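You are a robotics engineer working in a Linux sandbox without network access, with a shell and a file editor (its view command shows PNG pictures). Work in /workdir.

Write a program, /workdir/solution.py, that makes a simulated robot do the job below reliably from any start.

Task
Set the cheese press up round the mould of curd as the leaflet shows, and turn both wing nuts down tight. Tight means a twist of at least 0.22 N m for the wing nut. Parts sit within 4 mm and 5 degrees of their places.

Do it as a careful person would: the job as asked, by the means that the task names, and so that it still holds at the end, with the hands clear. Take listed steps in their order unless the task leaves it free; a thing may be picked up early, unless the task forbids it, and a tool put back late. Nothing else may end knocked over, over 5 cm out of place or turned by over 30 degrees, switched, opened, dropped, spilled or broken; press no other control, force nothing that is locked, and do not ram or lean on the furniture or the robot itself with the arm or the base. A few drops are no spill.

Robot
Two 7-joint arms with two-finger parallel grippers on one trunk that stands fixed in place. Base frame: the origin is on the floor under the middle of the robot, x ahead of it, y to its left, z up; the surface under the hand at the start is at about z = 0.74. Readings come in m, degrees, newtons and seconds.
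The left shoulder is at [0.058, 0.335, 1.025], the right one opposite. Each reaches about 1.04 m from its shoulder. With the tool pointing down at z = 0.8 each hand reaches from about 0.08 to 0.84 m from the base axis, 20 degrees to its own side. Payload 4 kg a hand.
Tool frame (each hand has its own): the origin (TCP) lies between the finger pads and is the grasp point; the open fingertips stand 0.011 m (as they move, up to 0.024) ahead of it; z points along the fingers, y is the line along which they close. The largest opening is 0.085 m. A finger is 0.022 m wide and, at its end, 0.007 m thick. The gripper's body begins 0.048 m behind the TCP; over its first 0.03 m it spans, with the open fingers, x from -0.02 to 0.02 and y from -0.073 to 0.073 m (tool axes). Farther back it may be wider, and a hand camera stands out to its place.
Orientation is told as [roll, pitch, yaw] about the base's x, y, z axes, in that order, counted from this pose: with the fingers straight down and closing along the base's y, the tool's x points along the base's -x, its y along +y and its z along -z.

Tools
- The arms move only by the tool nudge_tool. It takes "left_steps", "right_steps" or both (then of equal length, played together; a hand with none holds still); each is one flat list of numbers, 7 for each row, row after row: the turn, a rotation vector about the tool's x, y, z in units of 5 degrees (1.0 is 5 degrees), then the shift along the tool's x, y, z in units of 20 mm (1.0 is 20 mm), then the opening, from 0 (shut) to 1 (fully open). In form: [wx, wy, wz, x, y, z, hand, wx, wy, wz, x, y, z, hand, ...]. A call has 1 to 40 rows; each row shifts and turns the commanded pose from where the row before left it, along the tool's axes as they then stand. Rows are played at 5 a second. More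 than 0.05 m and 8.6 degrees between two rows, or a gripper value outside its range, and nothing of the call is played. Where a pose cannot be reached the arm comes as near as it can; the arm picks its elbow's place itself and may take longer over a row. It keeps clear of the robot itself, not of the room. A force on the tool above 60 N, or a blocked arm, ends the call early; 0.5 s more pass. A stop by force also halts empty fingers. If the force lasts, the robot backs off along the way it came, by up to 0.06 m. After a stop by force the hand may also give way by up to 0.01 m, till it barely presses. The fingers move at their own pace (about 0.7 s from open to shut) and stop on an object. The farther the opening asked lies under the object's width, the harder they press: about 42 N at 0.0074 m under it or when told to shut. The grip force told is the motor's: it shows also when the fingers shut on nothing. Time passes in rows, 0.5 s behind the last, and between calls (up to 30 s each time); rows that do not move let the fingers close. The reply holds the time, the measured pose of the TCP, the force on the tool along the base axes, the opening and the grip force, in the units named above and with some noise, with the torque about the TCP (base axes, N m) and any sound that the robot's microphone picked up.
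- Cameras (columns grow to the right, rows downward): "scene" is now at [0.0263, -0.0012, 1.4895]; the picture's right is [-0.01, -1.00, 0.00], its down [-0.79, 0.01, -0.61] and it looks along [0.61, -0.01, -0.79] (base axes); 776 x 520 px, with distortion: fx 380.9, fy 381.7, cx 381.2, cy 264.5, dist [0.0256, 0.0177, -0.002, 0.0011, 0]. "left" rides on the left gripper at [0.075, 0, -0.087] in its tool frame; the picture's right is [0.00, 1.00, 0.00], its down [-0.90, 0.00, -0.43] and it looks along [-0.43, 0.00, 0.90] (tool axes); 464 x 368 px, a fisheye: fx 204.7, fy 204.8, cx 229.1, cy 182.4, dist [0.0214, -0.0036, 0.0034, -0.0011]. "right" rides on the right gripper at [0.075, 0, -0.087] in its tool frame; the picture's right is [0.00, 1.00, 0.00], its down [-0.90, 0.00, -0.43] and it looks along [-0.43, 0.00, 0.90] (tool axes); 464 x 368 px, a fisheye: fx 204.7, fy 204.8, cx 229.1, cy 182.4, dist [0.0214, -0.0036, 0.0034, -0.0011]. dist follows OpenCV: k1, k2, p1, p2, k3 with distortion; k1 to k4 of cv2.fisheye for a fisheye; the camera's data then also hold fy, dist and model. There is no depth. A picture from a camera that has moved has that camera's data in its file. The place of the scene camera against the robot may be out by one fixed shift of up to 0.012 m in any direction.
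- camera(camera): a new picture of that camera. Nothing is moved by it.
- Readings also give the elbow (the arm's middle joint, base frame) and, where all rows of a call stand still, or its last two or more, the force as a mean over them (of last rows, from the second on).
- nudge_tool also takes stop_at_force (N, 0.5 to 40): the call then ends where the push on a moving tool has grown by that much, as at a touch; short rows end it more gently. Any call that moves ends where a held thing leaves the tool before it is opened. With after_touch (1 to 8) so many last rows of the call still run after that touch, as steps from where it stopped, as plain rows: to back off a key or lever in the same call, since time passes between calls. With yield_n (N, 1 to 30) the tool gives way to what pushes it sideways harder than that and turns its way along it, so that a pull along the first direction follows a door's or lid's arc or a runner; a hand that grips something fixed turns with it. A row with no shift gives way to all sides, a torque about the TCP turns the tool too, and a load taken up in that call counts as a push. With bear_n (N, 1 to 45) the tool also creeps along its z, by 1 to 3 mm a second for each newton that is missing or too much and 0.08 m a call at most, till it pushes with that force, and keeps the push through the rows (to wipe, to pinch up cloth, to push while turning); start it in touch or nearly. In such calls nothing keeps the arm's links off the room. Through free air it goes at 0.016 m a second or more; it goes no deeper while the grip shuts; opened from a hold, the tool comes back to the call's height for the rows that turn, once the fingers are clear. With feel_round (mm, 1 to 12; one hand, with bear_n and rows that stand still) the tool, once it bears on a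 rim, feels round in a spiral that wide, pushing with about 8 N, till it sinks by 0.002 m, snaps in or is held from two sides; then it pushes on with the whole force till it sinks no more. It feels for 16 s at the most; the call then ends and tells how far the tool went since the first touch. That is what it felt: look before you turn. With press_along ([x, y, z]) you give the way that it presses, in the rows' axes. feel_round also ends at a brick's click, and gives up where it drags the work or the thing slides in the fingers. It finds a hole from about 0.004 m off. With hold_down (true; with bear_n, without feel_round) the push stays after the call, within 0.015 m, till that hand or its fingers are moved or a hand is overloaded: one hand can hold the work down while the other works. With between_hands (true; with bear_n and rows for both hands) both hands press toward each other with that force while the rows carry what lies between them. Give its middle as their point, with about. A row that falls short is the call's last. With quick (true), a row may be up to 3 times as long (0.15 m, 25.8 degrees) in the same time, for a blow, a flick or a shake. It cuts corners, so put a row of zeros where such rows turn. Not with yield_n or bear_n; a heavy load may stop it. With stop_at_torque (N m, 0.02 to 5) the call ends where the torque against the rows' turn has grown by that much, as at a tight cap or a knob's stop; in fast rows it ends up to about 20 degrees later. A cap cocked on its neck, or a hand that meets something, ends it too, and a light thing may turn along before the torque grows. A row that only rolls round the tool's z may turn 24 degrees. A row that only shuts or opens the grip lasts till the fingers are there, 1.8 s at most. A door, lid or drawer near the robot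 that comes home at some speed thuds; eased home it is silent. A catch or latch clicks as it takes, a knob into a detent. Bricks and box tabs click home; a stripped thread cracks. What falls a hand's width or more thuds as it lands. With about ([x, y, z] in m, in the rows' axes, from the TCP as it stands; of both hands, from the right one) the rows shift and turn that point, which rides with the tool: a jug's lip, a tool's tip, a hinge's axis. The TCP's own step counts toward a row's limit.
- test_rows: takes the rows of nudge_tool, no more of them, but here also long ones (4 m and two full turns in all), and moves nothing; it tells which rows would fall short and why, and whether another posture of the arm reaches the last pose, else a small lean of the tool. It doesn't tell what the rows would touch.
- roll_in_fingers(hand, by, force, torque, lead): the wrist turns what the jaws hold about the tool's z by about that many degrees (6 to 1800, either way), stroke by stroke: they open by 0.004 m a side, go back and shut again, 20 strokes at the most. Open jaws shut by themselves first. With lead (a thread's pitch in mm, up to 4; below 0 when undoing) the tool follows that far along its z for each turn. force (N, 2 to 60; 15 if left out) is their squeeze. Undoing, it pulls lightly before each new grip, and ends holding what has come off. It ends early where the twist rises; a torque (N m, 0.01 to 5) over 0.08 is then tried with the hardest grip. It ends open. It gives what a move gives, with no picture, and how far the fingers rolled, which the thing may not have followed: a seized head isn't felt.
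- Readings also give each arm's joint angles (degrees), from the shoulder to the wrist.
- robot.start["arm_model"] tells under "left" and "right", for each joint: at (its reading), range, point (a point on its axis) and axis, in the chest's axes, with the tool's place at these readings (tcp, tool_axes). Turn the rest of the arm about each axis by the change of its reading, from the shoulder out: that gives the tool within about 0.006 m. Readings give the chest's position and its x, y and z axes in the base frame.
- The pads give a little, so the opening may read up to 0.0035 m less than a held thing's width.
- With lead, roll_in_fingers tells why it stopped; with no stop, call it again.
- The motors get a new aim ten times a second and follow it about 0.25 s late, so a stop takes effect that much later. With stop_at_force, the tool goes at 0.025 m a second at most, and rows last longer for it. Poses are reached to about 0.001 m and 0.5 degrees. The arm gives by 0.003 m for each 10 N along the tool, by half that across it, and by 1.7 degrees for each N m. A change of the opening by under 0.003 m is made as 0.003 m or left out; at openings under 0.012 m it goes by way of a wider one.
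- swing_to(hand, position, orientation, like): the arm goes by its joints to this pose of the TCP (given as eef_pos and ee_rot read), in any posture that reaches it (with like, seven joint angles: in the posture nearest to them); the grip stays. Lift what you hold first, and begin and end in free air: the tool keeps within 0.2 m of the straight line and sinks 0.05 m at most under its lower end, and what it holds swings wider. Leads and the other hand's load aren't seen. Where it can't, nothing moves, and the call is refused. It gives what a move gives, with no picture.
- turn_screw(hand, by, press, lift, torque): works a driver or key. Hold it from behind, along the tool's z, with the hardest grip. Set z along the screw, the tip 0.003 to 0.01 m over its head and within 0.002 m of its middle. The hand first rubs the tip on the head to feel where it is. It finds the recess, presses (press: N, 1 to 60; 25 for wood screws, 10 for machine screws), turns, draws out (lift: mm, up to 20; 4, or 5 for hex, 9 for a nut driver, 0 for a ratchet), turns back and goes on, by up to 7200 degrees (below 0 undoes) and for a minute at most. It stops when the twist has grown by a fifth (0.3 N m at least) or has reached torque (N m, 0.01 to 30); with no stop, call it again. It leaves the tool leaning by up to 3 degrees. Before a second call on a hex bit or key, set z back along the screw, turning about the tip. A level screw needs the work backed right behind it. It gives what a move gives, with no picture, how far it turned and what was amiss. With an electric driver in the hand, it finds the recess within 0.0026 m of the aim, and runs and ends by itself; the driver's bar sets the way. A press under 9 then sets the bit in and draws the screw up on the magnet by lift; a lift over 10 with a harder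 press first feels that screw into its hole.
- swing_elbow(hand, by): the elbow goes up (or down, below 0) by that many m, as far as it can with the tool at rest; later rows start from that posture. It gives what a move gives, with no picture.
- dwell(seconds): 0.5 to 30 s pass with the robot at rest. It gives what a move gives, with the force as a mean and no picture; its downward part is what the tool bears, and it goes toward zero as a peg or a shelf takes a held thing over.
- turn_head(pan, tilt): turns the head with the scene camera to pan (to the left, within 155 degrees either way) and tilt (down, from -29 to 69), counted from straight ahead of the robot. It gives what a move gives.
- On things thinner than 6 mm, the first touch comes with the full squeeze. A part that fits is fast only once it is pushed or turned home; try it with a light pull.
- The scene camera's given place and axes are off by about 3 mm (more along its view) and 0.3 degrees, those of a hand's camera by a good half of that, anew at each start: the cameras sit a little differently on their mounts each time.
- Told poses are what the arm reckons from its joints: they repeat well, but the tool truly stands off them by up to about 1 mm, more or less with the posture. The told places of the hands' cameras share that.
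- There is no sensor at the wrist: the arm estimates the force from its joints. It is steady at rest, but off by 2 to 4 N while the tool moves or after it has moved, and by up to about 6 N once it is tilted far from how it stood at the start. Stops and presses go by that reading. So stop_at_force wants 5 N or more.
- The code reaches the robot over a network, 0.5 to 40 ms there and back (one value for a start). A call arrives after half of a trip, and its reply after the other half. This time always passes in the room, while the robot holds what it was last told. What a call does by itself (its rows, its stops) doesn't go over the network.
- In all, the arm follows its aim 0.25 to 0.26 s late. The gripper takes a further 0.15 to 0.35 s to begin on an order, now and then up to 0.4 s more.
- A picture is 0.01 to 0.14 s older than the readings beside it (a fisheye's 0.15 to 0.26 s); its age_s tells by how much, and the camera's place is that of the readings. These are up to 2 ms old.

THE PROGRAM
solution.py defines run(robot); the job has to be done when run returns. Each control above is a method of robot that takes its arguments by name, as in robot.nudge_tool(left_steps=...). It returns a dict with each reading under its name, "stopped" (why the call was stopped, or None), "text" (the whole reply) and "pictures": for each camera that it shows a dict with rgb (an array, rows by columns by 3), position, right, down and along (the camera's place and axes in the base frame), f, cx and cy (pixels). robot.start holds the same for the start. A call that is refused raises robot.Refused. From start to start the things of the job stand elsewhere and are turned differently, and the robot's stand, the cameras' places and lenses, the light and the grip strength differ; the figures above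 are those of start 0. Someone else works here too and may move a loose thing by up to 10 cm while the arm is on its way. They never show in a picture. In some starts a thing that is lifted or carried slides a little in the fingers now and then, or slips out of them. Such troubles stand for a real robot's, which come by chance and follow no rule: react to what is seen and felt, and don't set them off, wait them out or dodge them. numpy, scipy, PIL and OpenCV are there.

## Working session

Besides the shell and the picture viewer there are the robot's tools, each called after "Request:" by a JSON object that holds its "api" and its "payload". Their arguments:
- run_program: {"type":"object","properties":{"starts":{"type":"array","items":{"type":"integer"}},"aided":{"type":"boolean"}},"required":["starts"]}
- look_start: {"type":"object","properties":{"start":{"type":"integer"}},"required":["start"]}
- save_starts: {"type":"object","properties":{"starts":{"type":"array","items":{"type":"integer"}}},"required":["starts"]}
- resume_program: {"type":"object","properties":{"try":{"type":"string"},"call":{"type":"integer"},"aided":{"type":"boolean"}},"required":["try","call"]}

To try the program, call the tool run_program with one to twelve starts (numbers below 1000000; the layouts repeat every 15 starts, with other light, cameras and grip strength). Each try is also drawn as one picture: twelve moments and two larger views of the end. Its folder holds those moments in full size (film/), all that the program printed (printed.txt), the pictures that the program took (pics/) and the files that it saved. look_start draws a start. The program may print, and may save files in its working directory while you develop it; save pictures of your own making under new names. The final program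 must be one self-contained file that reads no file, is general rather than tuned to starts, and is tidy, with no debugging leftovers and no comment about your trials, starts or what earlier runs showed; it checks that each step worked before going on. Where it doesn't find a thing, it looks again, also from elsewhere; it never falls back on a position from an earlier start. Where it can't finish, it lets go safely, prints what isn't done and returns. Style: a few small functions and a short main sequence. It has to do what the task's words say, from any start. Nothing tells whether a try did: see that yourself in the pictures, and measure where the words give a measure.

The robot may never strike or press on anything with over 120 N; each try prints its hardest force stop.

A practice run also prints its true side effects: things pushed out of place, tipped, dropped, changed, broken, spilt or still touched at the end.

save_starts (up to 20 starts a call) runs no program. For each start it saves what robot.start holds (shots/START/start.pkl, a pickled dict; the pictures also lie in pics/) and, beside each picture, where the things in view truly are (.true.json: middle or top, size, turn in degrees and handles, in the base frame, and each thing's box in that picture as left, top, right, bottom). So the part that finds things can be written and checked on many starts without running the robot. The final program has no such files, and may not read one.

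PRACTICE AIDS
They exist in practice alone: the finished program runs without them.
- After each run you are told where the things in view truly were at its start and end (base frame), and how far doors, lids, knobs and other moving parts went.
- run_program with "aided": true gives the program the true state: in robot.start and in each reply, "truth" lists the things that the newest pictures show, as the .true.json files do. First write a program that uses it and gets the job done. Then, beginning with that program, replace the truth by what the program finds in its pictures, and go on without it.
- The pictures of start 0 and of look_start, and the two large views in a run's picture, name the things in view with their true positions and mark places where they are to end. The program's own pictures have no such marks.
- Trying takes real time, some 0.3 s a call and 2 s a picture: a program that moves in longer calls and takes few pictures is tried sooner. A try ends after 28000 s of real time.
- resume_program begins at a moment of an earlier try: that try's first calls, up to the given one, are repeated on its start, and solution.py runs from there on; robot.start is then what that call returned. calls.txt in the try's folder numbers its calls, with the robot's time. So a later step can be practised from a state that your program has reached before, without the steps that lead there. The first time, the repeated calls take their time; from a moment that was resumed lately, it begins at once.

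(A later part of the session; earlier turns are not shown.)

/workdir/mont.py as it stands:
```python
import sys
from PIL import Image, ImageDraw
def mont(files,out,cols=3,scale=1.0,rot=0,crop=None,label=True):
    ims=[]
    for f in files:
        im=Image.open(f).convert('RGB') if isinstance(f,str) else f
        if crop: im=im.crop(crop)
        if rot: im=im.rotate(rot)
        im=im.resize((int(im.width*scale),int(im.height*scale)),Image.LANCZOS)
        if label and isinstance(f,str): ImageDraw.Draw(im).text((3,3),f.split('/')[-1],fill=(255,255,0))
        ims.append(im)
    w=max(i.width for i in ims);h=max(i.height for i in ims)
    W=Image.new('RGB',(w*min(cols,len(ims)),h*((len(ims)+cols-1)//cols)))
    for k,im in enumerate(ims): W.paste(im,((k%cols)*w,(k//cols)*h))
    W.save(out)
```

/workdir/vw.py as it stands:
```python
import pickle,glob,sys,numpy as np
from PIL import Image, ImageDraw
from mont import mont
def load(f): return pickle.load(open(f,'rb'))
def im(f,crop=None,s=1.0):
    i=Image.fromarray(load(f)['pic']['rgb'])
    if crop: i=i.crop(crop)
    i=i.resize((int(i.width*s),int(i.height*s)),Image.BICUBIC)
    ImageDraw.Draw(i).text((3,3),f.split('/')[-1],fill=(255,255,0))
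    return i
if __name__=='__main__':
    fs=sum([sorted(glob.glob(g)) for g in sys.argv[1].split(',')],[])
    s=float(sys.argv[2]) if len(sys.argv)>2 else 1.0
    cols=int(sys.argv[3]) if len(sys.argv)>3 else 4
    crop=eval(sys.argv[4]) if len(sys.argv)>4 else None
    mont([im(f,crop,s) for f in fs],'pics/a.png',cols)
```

Request:
{"api": "run_program", "payload": {"starts": [2,3,12,38,4,10,11,13,14,46,47,52], "aided": true}}

```text
start 2: the program ran to its end; ended at 1700 s after 932 calls; force stops 0; side effects: none; picture: runs/022_start2/film.png
truly, at the start (base frame, m): whey dish middle [0.661, 0.174, 0.75], turned 79.0 degrees; cheese mould middle [0.812, -0.476, 0.77], turned -138.0 degrees; yellow pressing disc middle [0.516, 0.145, 0.755], turned -86.0 degrees; red pusher block middle [0.614, -0.226, 0.758], turned -48.0 degrees; wooden pressing bar middle [0.421, 0.143, 0.749], turned -84.0 degrees; metal top bar middle [0.444, -0.121, 0.745], turned -90.0 degrees; spring middle [0.681, 0.332, 0.756], turned 10.0 degrees; brass collar middle [0.437, 0.352, 0.744], turned 36.0 degrees; spring middle [0.58, -0.386, 0.756], turned 158.0 degrees; brass collar middle [0.554, -0.251, 0.744], turned 175.0 degrees; wing nut middle [0.792, 0.191, 0.748], turned -33.0 degrees; wing nut middle [0.618, -0.52, 0.748], turned 176.0 degrees; cheese press base middle [0.61, -0.05, 0.838], turned -90.0 degrees
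truly, at the end (base frame, m): whey dish middle [0.61, -0.051, 0.78], turned -51.0 degrees; cheese mould middle [0.61, -0.049, 0.803], turned -49.0 degrees; yellow pressing disc middle [0.611, -0.049, 0.822], turned 75.0 degrees; red pusher block middle [0.611, -0.049, 0.835], turned -124.0 degrees; wooden pressing bar middle [0.611, -0.051, 0.862], turned -90.0 degrees; metal top bar middle [0.61, -0.049, 0.908], turned -90.0 degrees; spring middle [0.612, 0.039, 0.887], turned -169.0 degrees; brass collar middle [0.61, -0.138, 0.917], turned -134.0 degrees; spring middle [0.609, -0.137, 0.886], turned 51.0 degrees; brass collar middle [0.611, 0.038, 0.918], turned -34.0 degrees; wing nut middle [0.61, 0.038, 0.933], turned -120.0 degrees; wing nut middle [0.61, -0.138, 0.932], turned 175.0 degrees
t 1700.1 The press is set up and both wing nuts are tight.

start 3: the program ran to its end; ended at 2095 s after 1120 calls; force stops 0; side effects: none; picture: runs/022_start3/film.png
truly, at the start (base frame, m): whey dish middle [0.684, 0.205, 0.75], turned -100.0 degrees; cheese mould middle [0.691, -0.277, 0.77], turned 119.0 degrees; yellow pressing disc middle [0.521, 0.328, 0.755], turned 79.0 degrees; red pusher block middle [0.811, -0.303, 0.758], turned -19.0 degrees; wooden pressing bar middle [0.416, 0.238, 0.749], turned -103.0 degrees; metal top bar middle [0.438, -0.277, 0.745], turned 79.0 degrees; spring middle [0.54, 0.245, 0.756], turned -116.0 degrees; brass collar middle [0.705, 0.354, 0.744], turned -4.0 degrees; spring middle [0.41, 0.002, 0.756], turned 118.0 degrees; brass collar middle [0.547, -0.179, 0.744], turned 79.0 degrees; wing nut middle [0.623, 0.416, 0.748], turned 96.0 degrees; wing nut middle [0.838, -0.042, 0.748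], turned 41.0 degrees; cheese press base middle [0.61, 0.0, 0.838], turned -90.0 degrees
truly, at the end (base frame, m): whey dish middle [0.61, 0.002, 0.78], turned 114.0 degrees; cheese mould middle [0.61, 0.001, 0.803], turned -144.0 degrees; yellow pressing disc middle [0.611, 0.003, 0.822], turned 4.0 degrees; red pusher block middle [0.61, 0.003, 0.835], turned -45.0 degrees; wooden pressing bar middle [0.611, 0.001, 0.862], turned 90.0 degrees; metal top bar middle [0.611, 0.0, 0.908], turned -90.0 degrees; spring middle [0.61, 0.09, 0.887], turned 77.0 degrees; brass collar middle [0.611, -0.088, 0.917], turned -172.0 degrees; spring middle [0.61, -0.086, 0.886], turned -127.0 degrees; brass collar middle [0.61, 0.088, 0.918], turned 85.0 degrees; wing nut middle [0.61, 0.088, 0.933], turned 61.0 degrees; wing nut middle [0.61, -0.088, 0.932], turned -25.0 degrees
t 2094.5 The press is set up and both wing nuts are tight.

start 12: the program ran to its end; ended at 1735 s after 969 calls; force stops 0; side effects: none; picture: runs/022_start12/film.png
truly, at the start (base frame, m): whey dish middle [0.777, 0.31, 0.75], turned -61.0 degrees; cheese mould middle [0.812, -0.19, 0.77], turned -80.0 degrees; yellow pressing disc middle [0.606, 0.28, 0.755], turned -84.0 degrees; red pusher block middle [0.521, -0.222, 0.758], turned 33.0 degrees; wooden pressing bar middle [0.504, 0.222, 0.749], turned -87.0 degrees; metal top bar middle [0.515, -0.052, 0.745], turned -84.0 degrees; spring middle [0.576, 0.124, 0.756], turned 47.0 degrees; brass collar middle [0.794, 0.481, 0.744], turned -180.0 degrees; spring middle [0.598, -0.108, 0.756], turned 139.0 degrees; brass collar middle [0.624, -0.286, 0.744], turned -12.0 degrees; wing nut middle [0.612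, 0.423, 0.748], turned 55.0 degrees; wing nut middle [0.513, -0.366, 0.748], turned 77.0 degrees; cheese press base middle [0.71, 0.05, 0.838], turned -90.0 degrees
truly, at the end (base frame, m): whey dish middle [0.71, 0.049, 0.779], turned -155.0 degrees; cheese mould middle [0.709, 0.049, 0.803], turned -6.0 degrees; yellow pressing disc middle [0.71, 0.049, 0.822], turned -146.0 degrees; red pusher block middle [0.71, 0.049, 0.835], turned 92.0 degrees; wooden pressing bar middle [0.71, 0.049, 0.862], turned -91.0 degrees; metal top bar middle [0.709, 0.049, 0.908], turned -92.0 degrees; spring middle [0.713, 0.138, 0.886], turned 59.0 degrees; brass collar middle [0.706, -0.039, 0.918], turned 63.0 degrees; spring middle [0.706, -0.038, 0.887], turned 44.0 degrees; brass collar middle [0.711, 0.138, 0.917], turned 74.0 degrees; wing nut middle [0.712, 0.137, 0.932], turned 137.0 degrees; wing nut middle [0.707, -0.038, 0.933], turned -33.0 degrees
t 1734.8 The press is set up and both wing nuts are tight.

start 38: the program ran to its end; ended at 1808 s after 1006 calls; force stops 0; side effects: none; picture: runs/022_start38/film.png
truly, at the start (base frame, m): whey dish middle [0.637, 0.15, 0.75], turned -1.0 degrees; cheese mould middle [0.746, -0.195, 0.77], turned -2.0 degrees; yellow pressing disc middle [0.477, 0.149, 0.755], turned -40.0 degrees; red pusher block middle [0.495, -0.309, 0.758], turned 8.0 degrees; wooden pressing bar middle [0.364, 0.114, 0.749], turned -89.0 degrees; metal top bar middle [0.357, -0.224, 0.745], turned 90.0 degrees; spring middle [0.542, 0.245, 0.756], turned 175.0 degrees; brass collar middle [0.681, 0.269, 0.744], turned 23.0 degrees; spring middle [0.417, -0.308, 0.756], turned -98.0 degrees; brass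 collar middle [0.658, -0.421, 0.744], turned -70.0 degrees; wing nut middle [0.527, 0.335, 0.748], turned 108.0 degrees; wing nut middle [0.824, -0.419, 0.748], turned -138.0 degrees; cheese press base middle [0.56, -0.1, 0.838], turned -90.0 degrees
truly, at the end (base frame, m): whey dish middle [0.562, -0.099, 0.779], turned -152.0 degrees; cheese mould middle [0.561, -0.099, 0.803], turned 87.0 degrees; yellow pressing disc middle [0.561, -0.099, 0.822], turned 64.0 degrees; red pusher block middle [0.561, -0.098, 0.835], turned 9.0 degrees; wooden pressing bar middle [0.561, -0.099, 0.862], turned -92.0 degrees; metal top bar middle [0.561, -0.1, 0.908], turned -92.0 degrees; spring middle [0.557, -0.188, 0.886], turned 21.0 degrees; brass collar middle [0.559, -0.187, 0.916], turned -116.0 degrees; spring middle [0.564, -0.01, 0.887], turned 87.0 degrees; brass collar middle [0.564, -0.012, 0.918], turned 88.0 degrees; wing nut middle [0.558, -0.188, 0.932], turned 29.0 degrees; wing nut middle [0.564, -0.012, 0.933], turned 84.0 degrees
t 1807.5 The press is set up and both wing nuts are tight.

start 4: the program ran to its end; ended at 1191 s after 631 calls; force stops 0; side effects: none; picture: runs/022_start4/film.png
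truly, at the start (base frame, m): whey dish middle [0.717, 0.172, 0.75], turned -134.0 degrees; cheese mould middle [0.813, -0.143, 0.77], turned -16.0 degrees; yellow pressing disc middle [0.524, 0.345, 0.755], turned -173.0 degrees; red pusher block middle [0.839, -0.329, 0.758], turned 8.0 degrees; wooden pressing bar middle [0.464, 0.041, 0.749], turned -81.0 degrees; metal top bar middle [0.557, -0.294, 0.745], turned 99.0 degrees; spring middle [0.66, 0.368, 0.756], turned 19.0 degrees; brass collar middle [0.56, 0.134, 0.744], turned 118.0 degrees; spring middle [0.629, -0.237, 0.756], turned -133.0 degrees; brass collar middle [0.64, -0.321, 0.744], turned 34.0 degrees; wing nut middle [0.728, 0.306, 0.748], turned 178.0 degrees; wing nut middle [0.74, -0.251, 0.748], turned -105.0 degrees; cheese press base middle [0.61, -0.05, 0.838], turned -90.0 degrees
truly, at the end (base frame, m): whey dish middle [0.612, -0.051, 0.78], turned 137.0 degrees; cheese mould middle [0.611, -0.05, 0.804], turned 43.0 degrees; yellow pressing disc middle [0.612, -0.051, 0.823], turned 111.0 degrees; red pusher block middle [0.611, -0.051, 0.836], turned -8.0 degrees; wooden pressing bar middle [0.611, -0.052, 0.863], turned -91.0 degrees; metal top bar middle [0.61, -0.052, 0.909], turned -91.0 degrees; spring middle [0.613, 0.036, 0.888], turned -160.0 degrees; brass collar middle [0.613, 0.035, 0.918], turned -154.0 degrees; spring middle [0.61, -0.14, 0.888], turned -119.0 degrees; brass collar middle [0.609, -0.139, 0.918], turned 63.0 degrees; wing nut middle [0.779, 0.324, 0.748], turned 1.0 degrees; wing nut middle [0.384, -0.197, 0.748], turned 115.0 degrees
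t 1190.7 Stopped because something is in the way beside the wing nut. Not done: placing the wing nut, placing the wing nut, tightening the wing nuts.

start 10: the program ran to its end; ended at 2808 s after 1420 calls; force stops 0; side effects: none; picture: runs/022_start10/film.png
truly, at the start (base frame, m): whey dish middle [0.73, 0.401, 0.75], turned -92.0 degrees; cheese mould middle [0.455, -0.418, 0.77], turned -152.0 degrees; yellow pressing disc middle [0.632, 0.145, 0.755], turned -86.0 degrees; red pusher block middle [0.656, -0.396, 0.758], turned -98.0 degrees; wooden pressing bar middle [0.596, 0.328, 0.749], turned -72.0 degrees; metal top bar middle [0.452, -0.146, 0.745], turned -107.0 degrees; spring middle [0.826, 0.09, 0.756], turned -166.0 degrees; brass collar middle [0.812, -0.049, 0.744], turned 104.0 degrees; spring middle [0.631, -0.311, 0.756], turned -119.0 degrees; brass collar middle [0.724, -0.288, 0.744], turned 120.0 degrees; wing nut middle [0.508, 0.291, 0.748], turned 123.0 degrees; wing nut middle [0.631, -0.227, 0.748], turned 10.0 degrees; cheese press base middle [0.61, -0.05, 0.838], turned -90.0 degrees
truly, at the end (base frame, m): whey dish middle [0.611, -0.051, 0.78], turned -180.0 degrees; cheese mould middle [0.61, -0.05, 0.804], turned 28.0 degrees; yellow pressing disc middle [0.611, -0.05, 0.823], turned 5.0 degrees; red pusher block middle [0.611, -0.051, 0.836], turned -23.0 degrees; wooden pressing bar middle [0.627, 0.145, 0.766], turned -68.0 degrees; metal top bar middle [0.452, -0.146, 0.745], turned -107.0 degrees; spring middle [0.826, 0.09, 0.756], turned -166.0 degrees; brass collar middle [0.812, -0.049, 0.744], turned 104.0 degrees; spring middle [0.631, -0.311, 0.756], turned -119.0 degrees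; brass collar middle [0.724, -0.288, 0.744], turned 120.0 degrees; wing nut middle [0.508, 0.291, 0.748], turned 123.0 degrees; wing nut middle [0.631, -0.227, 0.748], turned 10.0 degrees
truly, parts that move: goods wagon rear wheel turns from 0 (shut) to 360 (open) degrees: -0 at the start, -0 to -0 on the way, -0 at the end; milk wagon rear wheel turns from 0 (shut) to 360 (open) degrees: -0 at the start, -0 to -0 on the way, -0 at the end
t 2807.6 Stopped because the wooden bar is not where it was seen. Not done: placing the wooden bar, placing the spring, placing the spring, placing the metal bar, placing the brass collar, placing the brass collar, placing the wing nut, placing the wing nut, tightening the wing nuts.

start 11: the program ran to its end; ended at 1620 s after 844 calls; force stops 0; side effects: none; picture: runs/022_start11/film.png
truly, at the start (base frame, m): whey dish middle [0.625, 0.237, 0.75], turned -95.0 degrees; cheese mould middle [0.663, -0.197, 0.77], turned -76.0 degrees; yellow pressing disc middle [0.471, 0.185, 0.755], turned -103.0 degrees; red pusher block middle [0.429, -0.068, 0.758], turned -133.0 degrees; wooden pressing bar middle [0.355, 0.145, 0.749], turned -86.0 degrees; metal top bar middle [0.432, -0.225, 0.745], turned 85.0 degrees; spring middle [0.35, 0.337, 0.756], turned 87.0 degrees; brass collar middle [0.65, 0.436, 0.744], turned -138.0 degrees; spring middle [0.685, -0.037, 0.756], turned 79.0 degrees; brass collar middle [0.513, -0.381, 0.744], turned -62.0 degrees; wing nut middle [0.468, 0.342, 0.748], turned -139.0 degrees; wing nut middle [0.553, -0.279, 0.748], turned 18.0 degrees; cheese press base middle [0.56, 0.0, 0.838], turned -90.0 degrees; leaflet middle [0.837, 0.4, 0.873], turned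 -90.0 degrees
truly, at the end (base frame, m): whey dish middle [0.561, 0.001, 0.78], turned 102.0 degrees; cheese mould middle [0.56, 0.001, 0.803], turned 17.0 degrees; yellow pressing disc middle [0.561, 0.001, 0.822], turned -110.0 degrees; red pusher block middle [0.562, 0.001, 0.835], turned -148.0 degrees; wooden pressing bar middle [0.561, 0.0, 0.862], turned -91.0 degrees; metal top bar middle [0.561, 0.001, 0.908], turned -91.0 degrees; spring middle [0.562, 0.087, 0.887], turned -143.0 degrees; brass collar middle [0.563, 0.088, 0.918], turned 39.0 degrees; spring middle [0.561, -0.088, 0.886], turned -44.0 degrees; brass collar middle [0.561, -0.088, 0.917], turned 121.0 degrees; wing nut middle [0.562, 0.088, 0.933], turned 58.0 degrees; wing nut middle [0.56, -0.088, 0.932], turned 151.0 degrees
t 1620.1 The press is set up and both wing nuts are tight.

start 13: the program ran to its end; ended at 400 s after 215 calls; force stops 0; side effects: none; picture: runs/022_start13/film.png
truly, at the start (base frame, m): whey dish middle [0.516, 0.112, 0.75], turned -18.0 degrees; cheese mould middle [0.742, -0.503, 0.77], turned 121.0 degrees; yellow pressing disc middle [0.411, 0.287, 0.755], turned -74.0 degrees; red pusher block middle [0.838, -0.16, 0.758], turned -119.0 degrees; wooden pressing bar middle [0.369, 0.017, 0.749], turned -72.0 degrees; metal top bar middle [0.401, -0.286, 0.745], turned -99.0 degrees; spring middle [0.69, 0.271, 0.756], turned -66.0 degrees; brass collar middle [0.726, -0.052, 0.744], turned -59.0 degrees; spring middle [0.533, -0.531, 0.756], turned 119.0 degrees; brass collar middle [0.62, -0.437, 0.744], turned 96.0 degrees; wing nut middle [0.535, 0.256, 0.748], turned -95.0 degrees; wing nut middle [0.603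, -0.508, 0.748], turned 172.0 degrees; cheese press base middle [0.56, -0.1, 0.838], turned -90.0 degrees; leaflet middle [0.892, 0.162, 0.873], turned -86.0 degrees
truly, at the end (base frame, m): whey dish middle [0.56, -0.099, 0.78], turned -20.0 degrees; cheese mould middle [0.56, -0.097, 0.804], turned -146.0 degrees; yellow pressing disc middle [0.56, -0.095, 0.823], turned -163.0 degrees; red pusher block middle [0.561, -0.095, 0.836], turned -94.0 degrees; wooden pressing bar middle [0.369, 0.017, 0.749], turned -72.0 degrees; metal top bar middle [0.401, -0.286, 0.745], turned -99.0 degrees; spring middle [0.69, 0.271, 0.756], turned -66.0 degrees; brass collar middle [0.726, -0.052, 0.744], turned -59.0 degrees; spring middle [0.533, -0.531, 0.756], turned 119.0 degrees; brass collar middle [0.62, -0.437, 0.744], turned 96.0 degrees; wing nut middle [0.535, 0.256, 0.748], turned -95.0 degrees; wing nut middle [0.603, -0.508, 0.748], turned 172.0 degrees
t 399.9 Stopped because no pusher block is to be seen. Not done: placing the pusher block, placing the wooden bar, placing the spring, placing the spring, placing the metal bar, placing the brass collar, placing the brass collar, placing the wing nut, placing the wing nut, tightening the wing nuts.

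start 14: the program ran to its end; ended at 1562 s after 810 calls; force stops 0; side effects: none; picture: runs/022_start14/film.png
truly, at the start (base frame, m): whey dish middle [0.724, 0.225, 0.75], turned -104.0 degrees; cheese mould middle [0.761, -0.391, 0.77], turned 120.0 degrees; yellow pressing disc middle [0.547, 0.333, 0.755], turned 21.0 degrees; red pusher block middle [0.836, -0.069, 0.758], turned -164.0 degrees; wooden pressing bar middle [0.468, 0.096, 0.749], turned -86.0 degrees; metal top bar middle [0.561, -0.284, 0.745], turned 146.0 degrees; spring middle [0.524, 0.173, 0.756], turned 91.0 degrees; brass collar middle [0.651, 0.469, 0.744], turned 28.0 degrees; spring middle [0.646, -0.392, 0.756], turned 58.0 degrees; brass collar middle [0.534, -0.059, 0.744], turned 113.0 degrees; wing nut middle [0.687, 0.404, 0.748], turned -82.0 degrees; wing nut middle [0.467, -0.107, 0.748], turned -13.0 degrees; cheese press base middle [0.66, 0.0, 0.838], turned -90.0 degrees
truly, at the end (base frame, m): whey dish middle [0.66, 0.001, 0.78], turned 163.0 degrees; cheese mould middle [0.66, 0.001, 0.803], turned -153.0 degrees; yellow pressing disc middle [0.661, 0.0, 0.822], turned -54.0 degrees; red pusher block middle [0.66, 0.0, 0.835], turned 139.0 degrees; wooden pressing bar middle [0.66, 0.001, 0.862], turned -91.0 degrees; metal top bar middle [0.66, 0.0, 0.908], turned -91.0 degrees; spring middle [0.662, 0.089, 0.887], turned 74.0 degrees; brass collar middle [0.662, 0.088, 0.918], turned -150.0 degrees; spring middle [0.66, -0.087, 0.886], turned -137.0 degrees; brass collar middle [0.66, -0.088, 0.917], turned 7.0 degrees; wing nut middle [0.661, 0.088, 0.933], turned 76.0 degrees; wing nut middle [0.659, -0.088, 0.932],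 turned 6.0 degrees
t 1561.7 The press is set up and both wing nuts are tight.

start 46: the program ran to its end; ended at 1538 s after 832 calls; force stops 0; side effects: none; picture: runs/022_start46/film.png
truly, at the start (base frame, m): whey dish middle [0.68, 0.248, 0.75], turned -96.0 degrees; cheese mould middle [0.536, -0.421, 0.77], turned 97.0 degrees; yellow pressing disc middle [0.534, 0.213, 0.755], turned -87.0 degrees; red pusher block middle [0.475, 0.108, 0.758], turned 143.0 degrees; wooden pressing bar middle [0.416, 0.268, 0.749], turned 101.0 degrees; metal top bar middle [0.576, -0.25, 0.745], turned 31.0 degrees; spring middle [0.583, 0.342, 0.756], turned 96.0 degrees; brass collar middle [0.729, 0.369, 0.744], turned 63.0 degrees; spring middle [0.852, -0.248, 0.756], turned 172.0 degrees; brass collar middle [0.713, -0.175, 0.744], turned -139.0 degrees; wing nut middle [0.662, 0.353, 0.748], turned 155.0 degrees; wing nut middle [0.64, -0.435, 0.748], turned -61.0 degrees; cheese press base middle [0.61, 0.0, 0.838], turned -90.0 degrees
truly, at the end (base frame, m): whey dish middle [0.61, 0.001, 0.78], turned 116.0 degrees; cheese mould middle [0.61, 0.001, 0.803], turned -81.0 degrees; yellow pressing disc middle [0.611, 0.001, 0.822], turned -146.0 degrees; red pusher block middle [0.611, 0.002, 0.835], turned 171.0 degrees; wooden pressing bar middle [0.61, 0.0, 0.862], turned -90.0 degrees; metal top bar middle [0.61, 0.001, 0.908], turned 89.0 degrees; spring middle [0.611, 0.089, 0.887], turned -69.0 degrees; brass collar middle [0.61, -0.088, 0.917], turned -90.0 degrees; spring middle [0.61, -0.087, 0.886], turned -95.0 degrees; brass collar middle [0.611, 0.089, 0.918], turned -110.0 degrees; wing nut middle [0.61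, 0.088, 0.933], turned 63.0 degrees; wing nut middle [0.61, -0.088, 0.932], turned -166.0 degrees
t 1537.7 The press is set up and both wing nuts are tight.

start 47: the program ran to its end; ended at 1283 s after 704 calls; force stops 0; side effects: none; picture: runs/022_start47/film.png
truly, at the start (base frame, m): whey dish middle [0.661, 0.174, 0.75], turned 79.0 degrees; cheese mould middle [0.812, -0.476, 0.77], turned -138.0 degrees; yellow pressing disc middle [0.516, 0.145, 0.755], turned -86.0 degrees; red pusher block middle [0.614, -0.226, 0.758], turned -48.0 degrees; wooden pressing bar middle [0.421, 0.143, 0.749], turned -84.0 degrees; metal top bar middle [0.444, -0.121, 0.745], turned -90.0 degrees; spring middle [0.681, 0.332, 0.756], turned 10.0 degrees; brass collar middle [0.437, 0.352, 0.744], turned 36.0 degrees; spring middle [0.58, -0.386, 0.756], turned 158.0 degrees; brass collar middle [0.554, -0.251, 0.744], turned 175.0 degrees; wing nut middle [0.792, 0.191, 0.748], turned -33.0 degrees; wing nut middle [0.618, -0.52, 0.748], turned 176.0 degrees; cheese press base middle [0.61, -0.05, 0.838], turned -90.0 degrees
truly, at the end (base frame, m): whey dish middle [0.609, -0.051, 0.78], turned -54.0 degrees; cheese mould middle [0.608, -0.05, 0.804], turned -48.0 degrees; yellow pressing disc middle [0.609, -0.05, 0.823], turned -86.0 degrees; red pusher block middle [0.609, -0.049, 0.836], turned -131.0 degrees; wooden pressing bar middle [0.609, -0.051, 0.863], turned -91.0 degrees; metal top bar middle [0.609, -0.05, 0.909], turned -91.0 degrees; spring middle [0.611, 0.039, 0.888], turned -180.0 degrees; brass collar middle [0.609, -0.139, 0.918], turned -132.0 degrees; spring middle [0.607, -0.14, 0.888], turned -118.0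 degrees; brass collar middle [0.609, 0.037, 0.918], turned -34.0 degrees; wing nut middle [0.838, 0.103, 0.751], turned 80.0 degrees; wing nut middle [0.61, 0.037, 0.941], turned 93.0 degrees
t 1283.4 Stopped because the fingers missed the wing nut. Not done: placing the wing nut, tightening the wing nuts.

start 52: the program ran to its end; ended at 1970 s after 1079 calls; force stops 0; side effects: none; picture: runs/022_start52/film.png
truly, at the start (base frame, m): whey dish middle [0.647, 0.119, 0.75], turned 155.0 degrees; cheese mould middle [0.784, -0.281, 0.77], turned 103.0 degrees; yellow pressing disc middle [0.413, 0.187, 0.755], turned -5.0 degrees; red pusher block middle [0.428, -0.285, 0.758], turned 73.0 degrees; wooden pressing bar middle [0.399, 0.007, 0.749], turned -100.0 degrees; metal top bar middle [0.632, -0.508, 0.745], turned -169.0 degrees; spring middle [0.679, -0.077, 0.756], turned 94.0 degrees; brass collar middle [0.54, 0.32, 0.744], turned 66.0 degrees; spring middle [0.773, -0.175, 0.756], turned -14.0 degrees; brass collar middle [0.609, -0.274, 0.744], turned 78.0 degrees; wing nut middle [0.729, 0.242, 0.748], turned -39.0 degrees; wing nut middle [0.568, -0.36, 0.748], turned -107.0 degrees; cheese press base middle [0.56, -0.1, 0.838], turned -90.0 degrees
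truly, at the end (base frame, m): whey dish middle [0.56, -0.098, 0.779], turned 21.0 degrees; cheese mould middle [0.56, -0.099, 0.803], turned -165.0 degrees; yellow pressing disc middle [0.56, -0.099, 0.822], turned -80.0 degrees; red pusher block middle [0.561, -0.098, 0.835], turned -96.0 degrees; wooden pressing bar middle [0.561, -0.099, 0.862], turned -91.0 degrees; metal top bar middle [0.561, -0.098, 0.908], turned -91.0 degrees; spring middle [0.563, -0.012, 0.887], turned -16.0 degrees; brass collar middle [0.559, -0.187, 0.916], turned -106.0 degrees; spring middle [0.559, -0.187, 0.886], turned 29.0 degrees; brass collar middle [0.563, -0.011, 0.918], turned 90.0 degrees; wing nut middle [0.559, -0.187, 0.932], turned 96.0 degrees; wing nut middle [0.562, -0.011, 0.933], turned 88.0 degrees
t 1969.5 The press is set up and both wing nuts are tight.
```

```bash
cd /workdir && for s in 4 47; do echo == $s; awk '/PLACED brass/{c++} c>=2' runs/022_start$s/log.txt | cut -c1-160 | head -42; done
```

```text
== 4
559 PLACED brass collar [-87.3   0.  174. ]
564    v43 find wing nut lying 0.83 [ 0.741 -0.25 ] err [0.6 0.9 0.3] truetilt 90
564 plan wing nut right cost 14 from [ 0.73 -0.25] h 165 tilt -30 to [ 0.74 -0.27] h 75 tilt 60
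582    lower pick_up short -0.7 F [-0.8  0.   1.7] w 0.0624 xy [ 731.4 -247.4]
595 SOUND heard: thud
595 STOP stopped (right hand): the held thing left the tool; the commanded pose is now the measured one
595 Trying again: the right arm was stopped on its way.
610    lower set_down short 2.2 F [0.9 0.8 1. ] w 0.0 xy [ 731.6 -247.7]
634    v44 find wing nut lying 0.84 [0.727 0.307] err [-1.4  1.2  0.3] truetilt 90
634 plan wing nut left cost 5 from [0.73 0.32] h 88 tilt -38 to [0.71 0.29] h 45 tilt 52
648    lower pick_up short 0.3 F [ 1.2 -1.3 -1.4] w 0.062 xy [727.2 317.8]
660 SOUND heard: thud
660 STOP stopped in row 10 (left hand): the held thing left the tool; the commanded pose is now the measured one
660 Trying again: the left arm was stopped in row 10 (left hand): the held thing left the tool; the commanded pose is now the measured one.
674    v44 find press base  0.36 [ 0.606 -0.051] err [-4.7  0.8  0. ] truetilt 0 yaw -0.2
691    v46 find press base  0.46 [ 0.61  -0.049] 
691    v46 find wing nut lying 0.57 [ 0.412 -0.134] 
691    v46 find wing nut lying 0.49 [0.776 0.268] 
706    v47 find wing nut lying 0.64 [ 0.403 -0.132] err [-0.1  2.   0.3] truetilt 123
706 plan wing nut left cost 3 from [ 0.4  -0.12] h 96 tilt -30 to [ 0.39 -0.14] h 45 tilt 60
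724    lower pick_up short -0.4 F [-0.5 -0.3  0. ] w 0.062 xy [ 401.9 -122.5]
730 Trying again: the fingers missed the wing nut.
738    v48 find wing nut lying 0.72 [ 0.405 -0.152] err [0.4 2.2 0.3] truetilt 90
754    v49 find wing nut lying 0.70 [ 0.404 -0.154] err [-1.  -0.2  0.3] truetilt 90
754 plan wing nut right cost 4 from [ 0.4  -0.15] h 138 tilt -38 to [ 0.4  -0.14] h -60 tilt 52
778    lower pick_up short -0.4 F [ 0.7  1.  -0.1] w 0.062 xy [ 395.9 -146.2]
784 Trying again: the fingers missed the wing nut.
800    v50 find wing nut lying 0.42 [ 0.391 -0.186] err [-0.9  0.6  0.3] truetilt 123
815    v51 find wing nut lying 0.79 [0.773 0.272] err [-0.5  1.8  0.3] truetilt 90
815 plan wing nut left cost 3 from [0.77 0.26] h -119 tilt -38 to [0.76 0.29] h -60 tilt 52
837    lower pick_up short 0.1 F [1.8 1.1 0.2] w 0.062 xy [767.8 261.7]
838 STOP stopped in row 1 (left hand): the held thing left the tool; the commanded pose is now the measured one
843 Trying again: the fingers missed the wing nut.
857    v52 find wing nut None
877    v53 find wing nut lying 0.56 [ 0.392 -0.188] err [-0.4 -0.5  0.3] truetilt 123
877 plan wing nut left cost 5 from [ 0.38 -0.2 ] h 31 tilt 52 to [ 0.4  -0.17] h 75 tilt -38
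917    lower pick_up short 7.6 F [0.  0.4 2.4] w 0.062 xy [ 376.9 -146.2]
917 Trying again: something is in the way beside the wing nut.
945    v54 find wing nut lying 0.52 [ 0.391 -0.19 ] err [ 2.4 -0.4  0.3] truetilt 123
945 plan wing nut left cost 5 from [ 0.38 -0.2 ] h 31 tilt 52 to [ 0.4  -0.18] h 75 tilt -38
984    lower pick_up short -0.0 F [-0.8 -0.6  0.6] w 0.062 xy [ 375.3 -146.4]
991 Trying again: the fingers missed the wing nut.
== 47
703 PLACED brass collar [-88.7   0.1 174. ]
711    v47 find wing nut lying 0.75 [0.792 0.192] err [-0.2  0.8  0.3] truetilt 90
711 plan wing nut left cost 2 from [0.79 0.18] h -125 tilt -38 to [0.78 0.21] h -60 tilt 52
733    lower pick_up short 0.3 F [ 1.8 -2.5 -3.4] w 0.0624 xy [785.2 182.1]
753    lower set_down short 1.6 F [-4.1 -0.1  5.8] w 0.042 xy [783.1 206.6]
757 plan wing nut left cost 0 from [0.79 0.19] h 30 tilt 20 to [0.61 0.04] h -121 tilt 20
769    v48 find wing nut  0.70 [0.791 0.191] err [-1.1  0.1  0. ] truetilt 0 yaw -1.1
775    lower pick_up short -0.3 F [-1.  -1.1 -0.3] w 0.0364 xy [786.8 189.6]
779 SOUND heard: thud
779 STOP stopped in row 5 (left hand): the held thing left the tool; the commanded pose is now the measured one
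779 Trying again: the left arm was stopped in row 5 (left hand): the held thing left the tool; the commanded pose is now the measured one.
782 plan wing nut left cost 0 from [0.79 0.19] h 28 tilt 20 to [0.61 0.04] h -121 tilt 20
786    v49 find wing nut lying 0.46 [0.832 0.133] err [-0.7  0.2  0.3] truetilt 90
807    v50 find wing nut lying 0.66 [ 0.62  -0.519] err [1.7 0.8 0.3] truetilt 90
807 plan wing nut right cost 2 from [ 0.62 -0.5 ] h -91 tilt 52 to [ 0.63 -0.51] h 60 tilt -38
821    lower pick_up short 0.3 F [-3.6  2.1  1.6] w 0.0624 xy [ 619.8 -505.7]
846    lower set_down short 1.4 F [-2.5  1.   3.8] w 0.0417 xy [ 627.7 -506.4]
850 plan wing nut right cost 0 from [ 0.62 -0.52] h -30 tilt 10 to [0.61 0.04] h 89 tilt 10
860    v51 find wing nut  0.69 [ 0.619 -0.519] err [-1.6  2.2  0. ] truetilt 0 yaw -0.9
866    lower pick_up short 0.2 F [0.5 0.9 0.5] w 0.0364 xy [ 618.3 -518.4]
877    v52 held wing nut m 0.31 vis 0.97 moved [-0.7  1.6 -0.4] tilt 0.4 err [-1.3  0.3 -0.1] truetilt 1 yaw -0.7
877    v52 sight_base press base m 0.69 vis 0.62 moved [-2.3  2.6  0. ] tilt 0.0 err [-2.1  3.3  0. ] truetilt 0 yaw 0.4
877    v52 tip rod m 0.78 vis 1.00 moved [ 0.7 -2.3  0. ] tilt 0.0 err [-2.  1.]
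880    v53 held wing nut m 0.28 vis 0.99 moved [-0.2  0.8 -0.1] tilt 0.3 err [-0.2  0.3 -0. ] truetilt 0 yaw -0.8
880    v53 sight_base press base m 0.71 vis 0.59 moved [ 0.1 -0.8  0. ] tilt 0.0 err [-2.   2.5  0. ] truetilt 0 yaw 0.4
880    v53 tip rod m 0.80 vis 1.00 moved [ 0.5 -1.5  0. ] tilt 0.0 err [-2.2  1. ]
887    lower work_in short -0.1 F [1.3 0.5 0.1] w 0.0168 xy [609.3  34.5]
892    v54 inspect wing nut m 0.54 vis 1.00 moved [ 0.7 -1.5  0. ] tilt 0.0 err [-1.4  1.  -0. ] truetilt 0 yaw -0.2
892    v54 sight_base press base m 0.69 vis 0.86 moved [-0.1  0.1  0. ] tilt 0.0 err [-2.1  2.6  0. ] truetilt 0 yaw 0.5
892 PLACED wing nut [ 86.4  -0.9 190. ]
908    v55 find wing nut lying 0.72 [0.832 0.133] err [-0.5 -0.1  0.3] truetilt 90
908 plan wing nut left cost 190 from [0.83 0.14] h -68 tilt 40 to [0.66 0.2 ] h -12 tilt 40
927    lower pick_up short 0.1 F [-2.2  0.8  4.3] w 0.0619 xy [827.4 143.2]
928 STOP stopped in row 1 (left hand): the held thing left the tool; the commanded pose is now the measured one
933 Trying again: the fingers missed the wing nut.
942    v56 find wing nut  0.39 [0.839 0.102] err [ 0.5 -0.7  0. ] truetilt 0 yaw 0.9
942 Trying again: the wing nut is out of reach.
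952    v56 find press base  0.40 [ 0.598 -0.048] err [-10.9   3.3   0. ] truetilt 0 yaw 0.6
969    v58 find press base  0.44 [ 0.608 -0.05 ] 
969    v58 find wing nut None
969    v58 find press base  0.40 [ 0.598 -0.048] err [-10.9   3.3   0. ] truetilt 0 yaw 0.6
990    v60 find press base  0.43 [ 0.608 -0.049] 
```

```bash
cd /workdir && echo == 13; awk '/PLACED cheese/{c++} c>=1' runs/022_start13/log.txt | cut -c1-150 | head -48;  echo == 10; awk '/PLACED pusher/{c++} c>=1' runs/022_start10/log.txt | cut -c1-150 | head -48
```

```text
== 13
144 PLACED cheese mould [ 0.9  0.4 34. ]
144 plan pressing disc left cost 1 from [0.41 0.29] h 90 tilt 25 to [ 0.55 -0.1 ] h -0 tilt 25
163    v11 find pressing disc  0.81 [0.41  0.289] err [-0.6  1.6  0.5] truetilt 0
168    lower pick_up short 1.5 F [ 2.5 -2.5  0.9] w 0.04 xy [410.  283.7]
178    v12 held pressing disc m 0.49 vis 0.70 moved [-0.1  0.1 -0.9] tilt 0.4 err [ 0.5  0.5 -0. ] truetilt 0
178    v12 sight_base press base m 0.75 vis 0.55 moved [3.2 1.8 0. ] tilt 0.0 err [0.8 2.1 0. ] truetilt 0 yaw 0.1
182    v13 held pressing disc m 0.62 vis 0.71 moved [0.  0.5 0. ] tilt 0.3 err [0.6 1.5 1.3] truetilt 1
182    v13 sight_base press base m 0.74 vis 0.62 moved [-0.1 -0.3  0. ] tilt 0.0 err [0.7 1.8 0. ] truetilt 0 yaw -0.0
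190    lower work_in short 0.1 F [-2.  -1.   0.2] w 0.0211 xy [555.7 -98.3]
196    v14 inspect pressing disc m 0.58 vis 1.00 moved [1.4 1.1 0. ] tilt 0.0 err [2.1 1.8 0.5] truetilt 0
196    v14 sight_base press base m 0.74 vis 1.00 moved [0.4 0.1 0. ] tilt 0.0 err [1.2 1.9 0. ] truetilt 0 yaw 0.4
196 PLACED pressing disc [ 0.9 -0.9 68. ]
196 plan pusher block right cost 0 from [ 0.84 -0.16] h -0 tilt 25 to [ 0.56 -0.1 ] h 0 tilt 25
213    v15 find pusher block  0.75 [ 0.838 -0.158] err [-0.3  2.   0. ] truetilt 0
218    lower pick_up short -0.1 F [ 1.9 -0.6 -0.2] w 0.0612 xy [ 834.  -158.4]
228    v16 held pusher block m 0.37 vis 0.86 moved [ 7.3  0.  -0. ] tilt 0.3 err [ 6.7 -0.4 17.8] truetilt 0
228    v16 sight_base press base m 0.72 vis 0.59 moved [-1.9 -0.1  0. ] tilt 0.0 err [-0.8  1.9  0. ] truetilt 0 yaw 0.1
231 STOP stopped in row 10 (right hand): the held thing left the tool; the commanded pose is now the measured one
231 Trying again: the right arm was stopped in row 10 (right hand): the held thing left the tool; the commanded pose is now the measured one.
243    lower set_down short -1.2 F [ 0.3 -0.5 -0.4] w 0.0 xy [ 834.4 -158.2]
254    v16 find press base  0.42 [ 0.568 -0.099] err [7.9 1.1 0. ] truetilt 0 yaw -0.2
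272    v18 find press base  0.53 [ 0.559 -0.097] 
272    v18 find pusher block None
272    v18 find wooden bar  0.64 [0.366 0.021] 
272    v18 find spring  0.53 [0.69  0.273] 
272    v18 find spring  0.46 [ 0.532 -0.537] 
272    v18 find metal bar  0.64 [ 0.4   -0.283] 
272    v18 find brass collar  0.57 [ 0.619 -0.44 ] 
272    v18 find brass collar  0.54 [ 0.724 -0.05 ] 
272    v18 find wing nut lying 0.66 [0.536 0.261] 
272    v18 find wing nut lying 0.61 [ 0.601 -0.505] 
272    v18 find press base  0.42 [ 0.568 -0.099] err [7.9 1.1 0. ] truetilt 0 yaw -0.2
300    v20 find press base  0.46 [ 0.561 -0.097] 
300    v20 find pusher block None
300    v20 find wooden bar  0.64 [0.369 0.021] 
300    v20 find spring  0.48 [0.695 0.278] 
300    v20 find spring  0.47 [ 0.532 -0.528] 
300    v20 find metal bar  0.63 [ 0.401 -0.286] 
300    v20 find brass collar  0.57 [ 0.621 -0.44 ] 
300    v20 find brass collar  0.54 [ 0.73  -0.051] 
300    v20 find wing nut lying 0.66 [0.539 0.262] 
300    v20 find wing nut lying 0.58 [ 0.604 -0.513] 
300    v20 find press base  0.42 [ 0.568 -0.099] 
338    v22 find press base  0.52 [ 0.56  -0.098] 
338    v22 find pusher block None
338    v22 find wooden bar  0.64 [0.367 0.021] 
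338    v22 find spring  0.56 [0.69  0.274] 
338    v22 find spring  0.46 [ 0.533 -0.537] 
== 10
250 PLACED pusher block [-0.1 -0.9 78. ]
250 plan wooden bar left cost 0 from [0.6  0.34] h -73 tilt 20 to [ 0.61 -0.05] h -90 tilt 20
265    v19 find wooden bar  0.63 [0.596 0.329] err [0.2 1.  0. ] truetilt 0 yaw -0.3
272    lower pick_up short -0.1 F [ 1.2  0.9 -0.7] w 0.054 xy [594.8 332.4]
278 SOUND heard: thud
278 STOP stopped (left hand): the held thing left the tool; the commanded pose is now the measured one
278 Trying again: the left arm was stopped on its way.
286    v19 find press base  0.38 [ 0.614 -0.053] err [ 4.  -3.4  0. ] truetilt 0 yaw -0.1
302    v21 find press base  0.50 [ 0.61 -0.05] 
302    v21 find wooden bar  0.44 [0.642 0.155] 
302    v21 find spring  0.46 [ 0.632 -0.312] 
302    v21 find spring  0.41 [0.832 0.09 ] 
302    v21 find metal bar  0.59 [ 0.45  -0.145] 
302    v21 find brass collar  0.57 [ 0.811 -0.05 ] 
302    v21 find brass collar  0.56 [ 0.725 -0.288] 
302    v21 find wing nut lying 0.63 [0.509 0.296] 
302    v21 find wing nut lying 0.63 [ 0.631 -0.228] 
302 plan wooden bar left cost 0 from [0.64 0.16] h -61 tilt 20 to [ 0.61 -0.05] h -90 tilt 20
320    v22 find wooden bar None
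329    v22 find press base  0.38 [ 0.614 -0.053] err [ 4.  -3.4  0. ] truetilt 0 yaw -0.1
346    v24 find press base  0.50 [ 0.61 -0.05] 
346    v24 find wooden bar  0.44 [0.641 0.155] 
346    v24 find spring  0.48 [ 0.632 -0.312] 
346    v24 find spring  0.41 [0.832 0.09 ] 
346    v24 find metal bar  0.60 [ 0.45  -0.145] 
346    v24 find brass collar  0.57 [ 0.725 -0.288] 
346    v24 find brass collar  0.55 [ 0.811 -0.05 ] 
346    v24 find wing nut lying 0.63 [ 0.631 -0.228] 
346    v24 find wing nut lying 0.63 [0.509 0.296] 
346 plan wooden bar left cost 0 from [0.64 0.16] h -61 tilt 20 to [ 0.61 -0.05] h -90 tilt 20
365    v25 find wooden bar None
374    v25 find press base  0.38 [ 0.614 -0.053] err [ 4.  -3.4  0. ] truetilt 0 yaw -0.1
391    v27 find press base  0.50 [ 0.61 -0.05] 
391    v27 find wooden bar  0.44 [0.642 0.155] 
391    v27 find spring  0.47 [ 0.632 -0.312] 
391    v27 find spring  0.40 [0.833 0.089] 
391    v27 find metal bar  0.59 [ 0.45  -0.145] 
391    v27 find brass collar  0.56 [ 0.725 -0.288] 
391    v27 find brass collar  0.55 [ 0.811 -0.05 ] 
391    v27 find wing nut lying 0.65 [ 0.631 -0.228] 
391    v27 find wing nut lying 0.62 [0.509 0.296] 
391 plan wooden bar left cost 0 from [0.64 0.16] h -61 tilt 20 to [ 0.61 -0.05] h -90 tilt 20
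408    v28 find wooden bar None
418    v28 find press base  0.38 [ 0.614 -0.053] err [ 4.  -3.4  0. ] truetilt 0 yaw -0.1
434    v30 find press base  0.49 [ 0.61 -0.05] 
434    v30 find wooden bar  0.44 [0.641 0.155] 
434    v30 find spring  0.48 [ 0.631 -0.311] 
434    v30 find spring  0.41 [0.826 0.088] 
```

```bash
cd /workdir && for f in runs/02[02]_*/log.txt runs/017*/log.txt; do awk -v f=${f:5:12} '/ plan /{p=$3" "$4} /lower pick_up/{t=$1} /lower turn_nut/{t=-1} /held thing left/&&/STOP/{ if(t>0) print f, p, "dt", $1-t, substr($0,index($0,"stopped"),22), th; th="" } /SOUND/{th="thud"} /slipped/{print f,p,"dt",$1-t,"slipped"}' $f; done; grep -h SOUND runs/022*/log.txt | cut -d' ' -f2- | sort | uniq -c
```

```text
020_start2/l cheese mould dt 3 stopped in row 4 (righ 
020_start3/l spring left dt 4 stopped in row 6 (left 
020_start3/l wing nut dt 1 stopped in row 1 (left 
020_start3/l wing nut dt 2 stopped in row 1 (left 
020_start36/ spring right dt 6 stopped (right hand):  
020_start36/ spring right dt 4 stopped in row 5 (righ 
020_start36/ brass collar dt 4 stopped in row 6 (left 
020_start41/ wooden bar dt 6 stopped (right hand):  
020_start5/l wing nut dt 1 stopped in row 1 (righ 
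020_start5/l wing nut dt 1 stopped in row 1 (righ 
022_start10/ wooden bar dt 6 stopped (left hand): t thud
022_start13/ pusher block dt 13 stopped in row 10 (rig 
022_start2/l pressing disc dt 6 stopped (right hand):  thud
022_start2/l pressing disc dt 3 stopped in row 3 (left 
022_start2/l spring right dt 8 stopped (right hand):  thud
022_start3/l pusher block dt 4 stopped in row 1 (righ 
022_start3/l brass collar dt 3 stopped in row 1 (righ 
022_start3/l wing nut dt 4 stopped in row 5 (left thud
022_start4/l wing nut dt 13 stopped (right hand):  thud
022_start4/l wing nut dt 12 stopped in row 10 (lef thud
022_start4/l wing nut dt 1 stopped in row 1 (left 
022_start47/ spring right dt 18 stopped (right hand):  thud
022_start47/ wing nut dt 4 stopped in row 5 (left thud
022_start47/ wing nut dt 1 stopped in row 1 (left 
022_start52/ brass collar dt 7 stopped (left hand): t thud
022_start52/ wing nut dt 7 stopped (left hand): t thud
022_start52/ wing nut dt 11 stopped (right hand):  thud
017_start2/l spring left dt 4 stopped in row 5 (left 
017_start2/l brass collar dt 9 stopped (left hand): t 
017_start3/l pressing disc dt 3 stopped in row 6 (left 
017_start3/l spring left dt 2 stopped in row 3 (left 
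017_start3/l spring left dt 1 stopped in row 1 (left 
017_start5/l wing nut dt 20 stopped in row 16 (rig 
     11 SOUND heard: thud
```

```bash
cd /workdir && python3 vw.py 'runs/022_start10/v021*,runs/022_start10/v022*,runs/022_start4/v047*,runs/022_start4/v050*,runs/022_start47/v056*,runs/022_start13/v016*' 1.0 3
```

```text
(no output)
```

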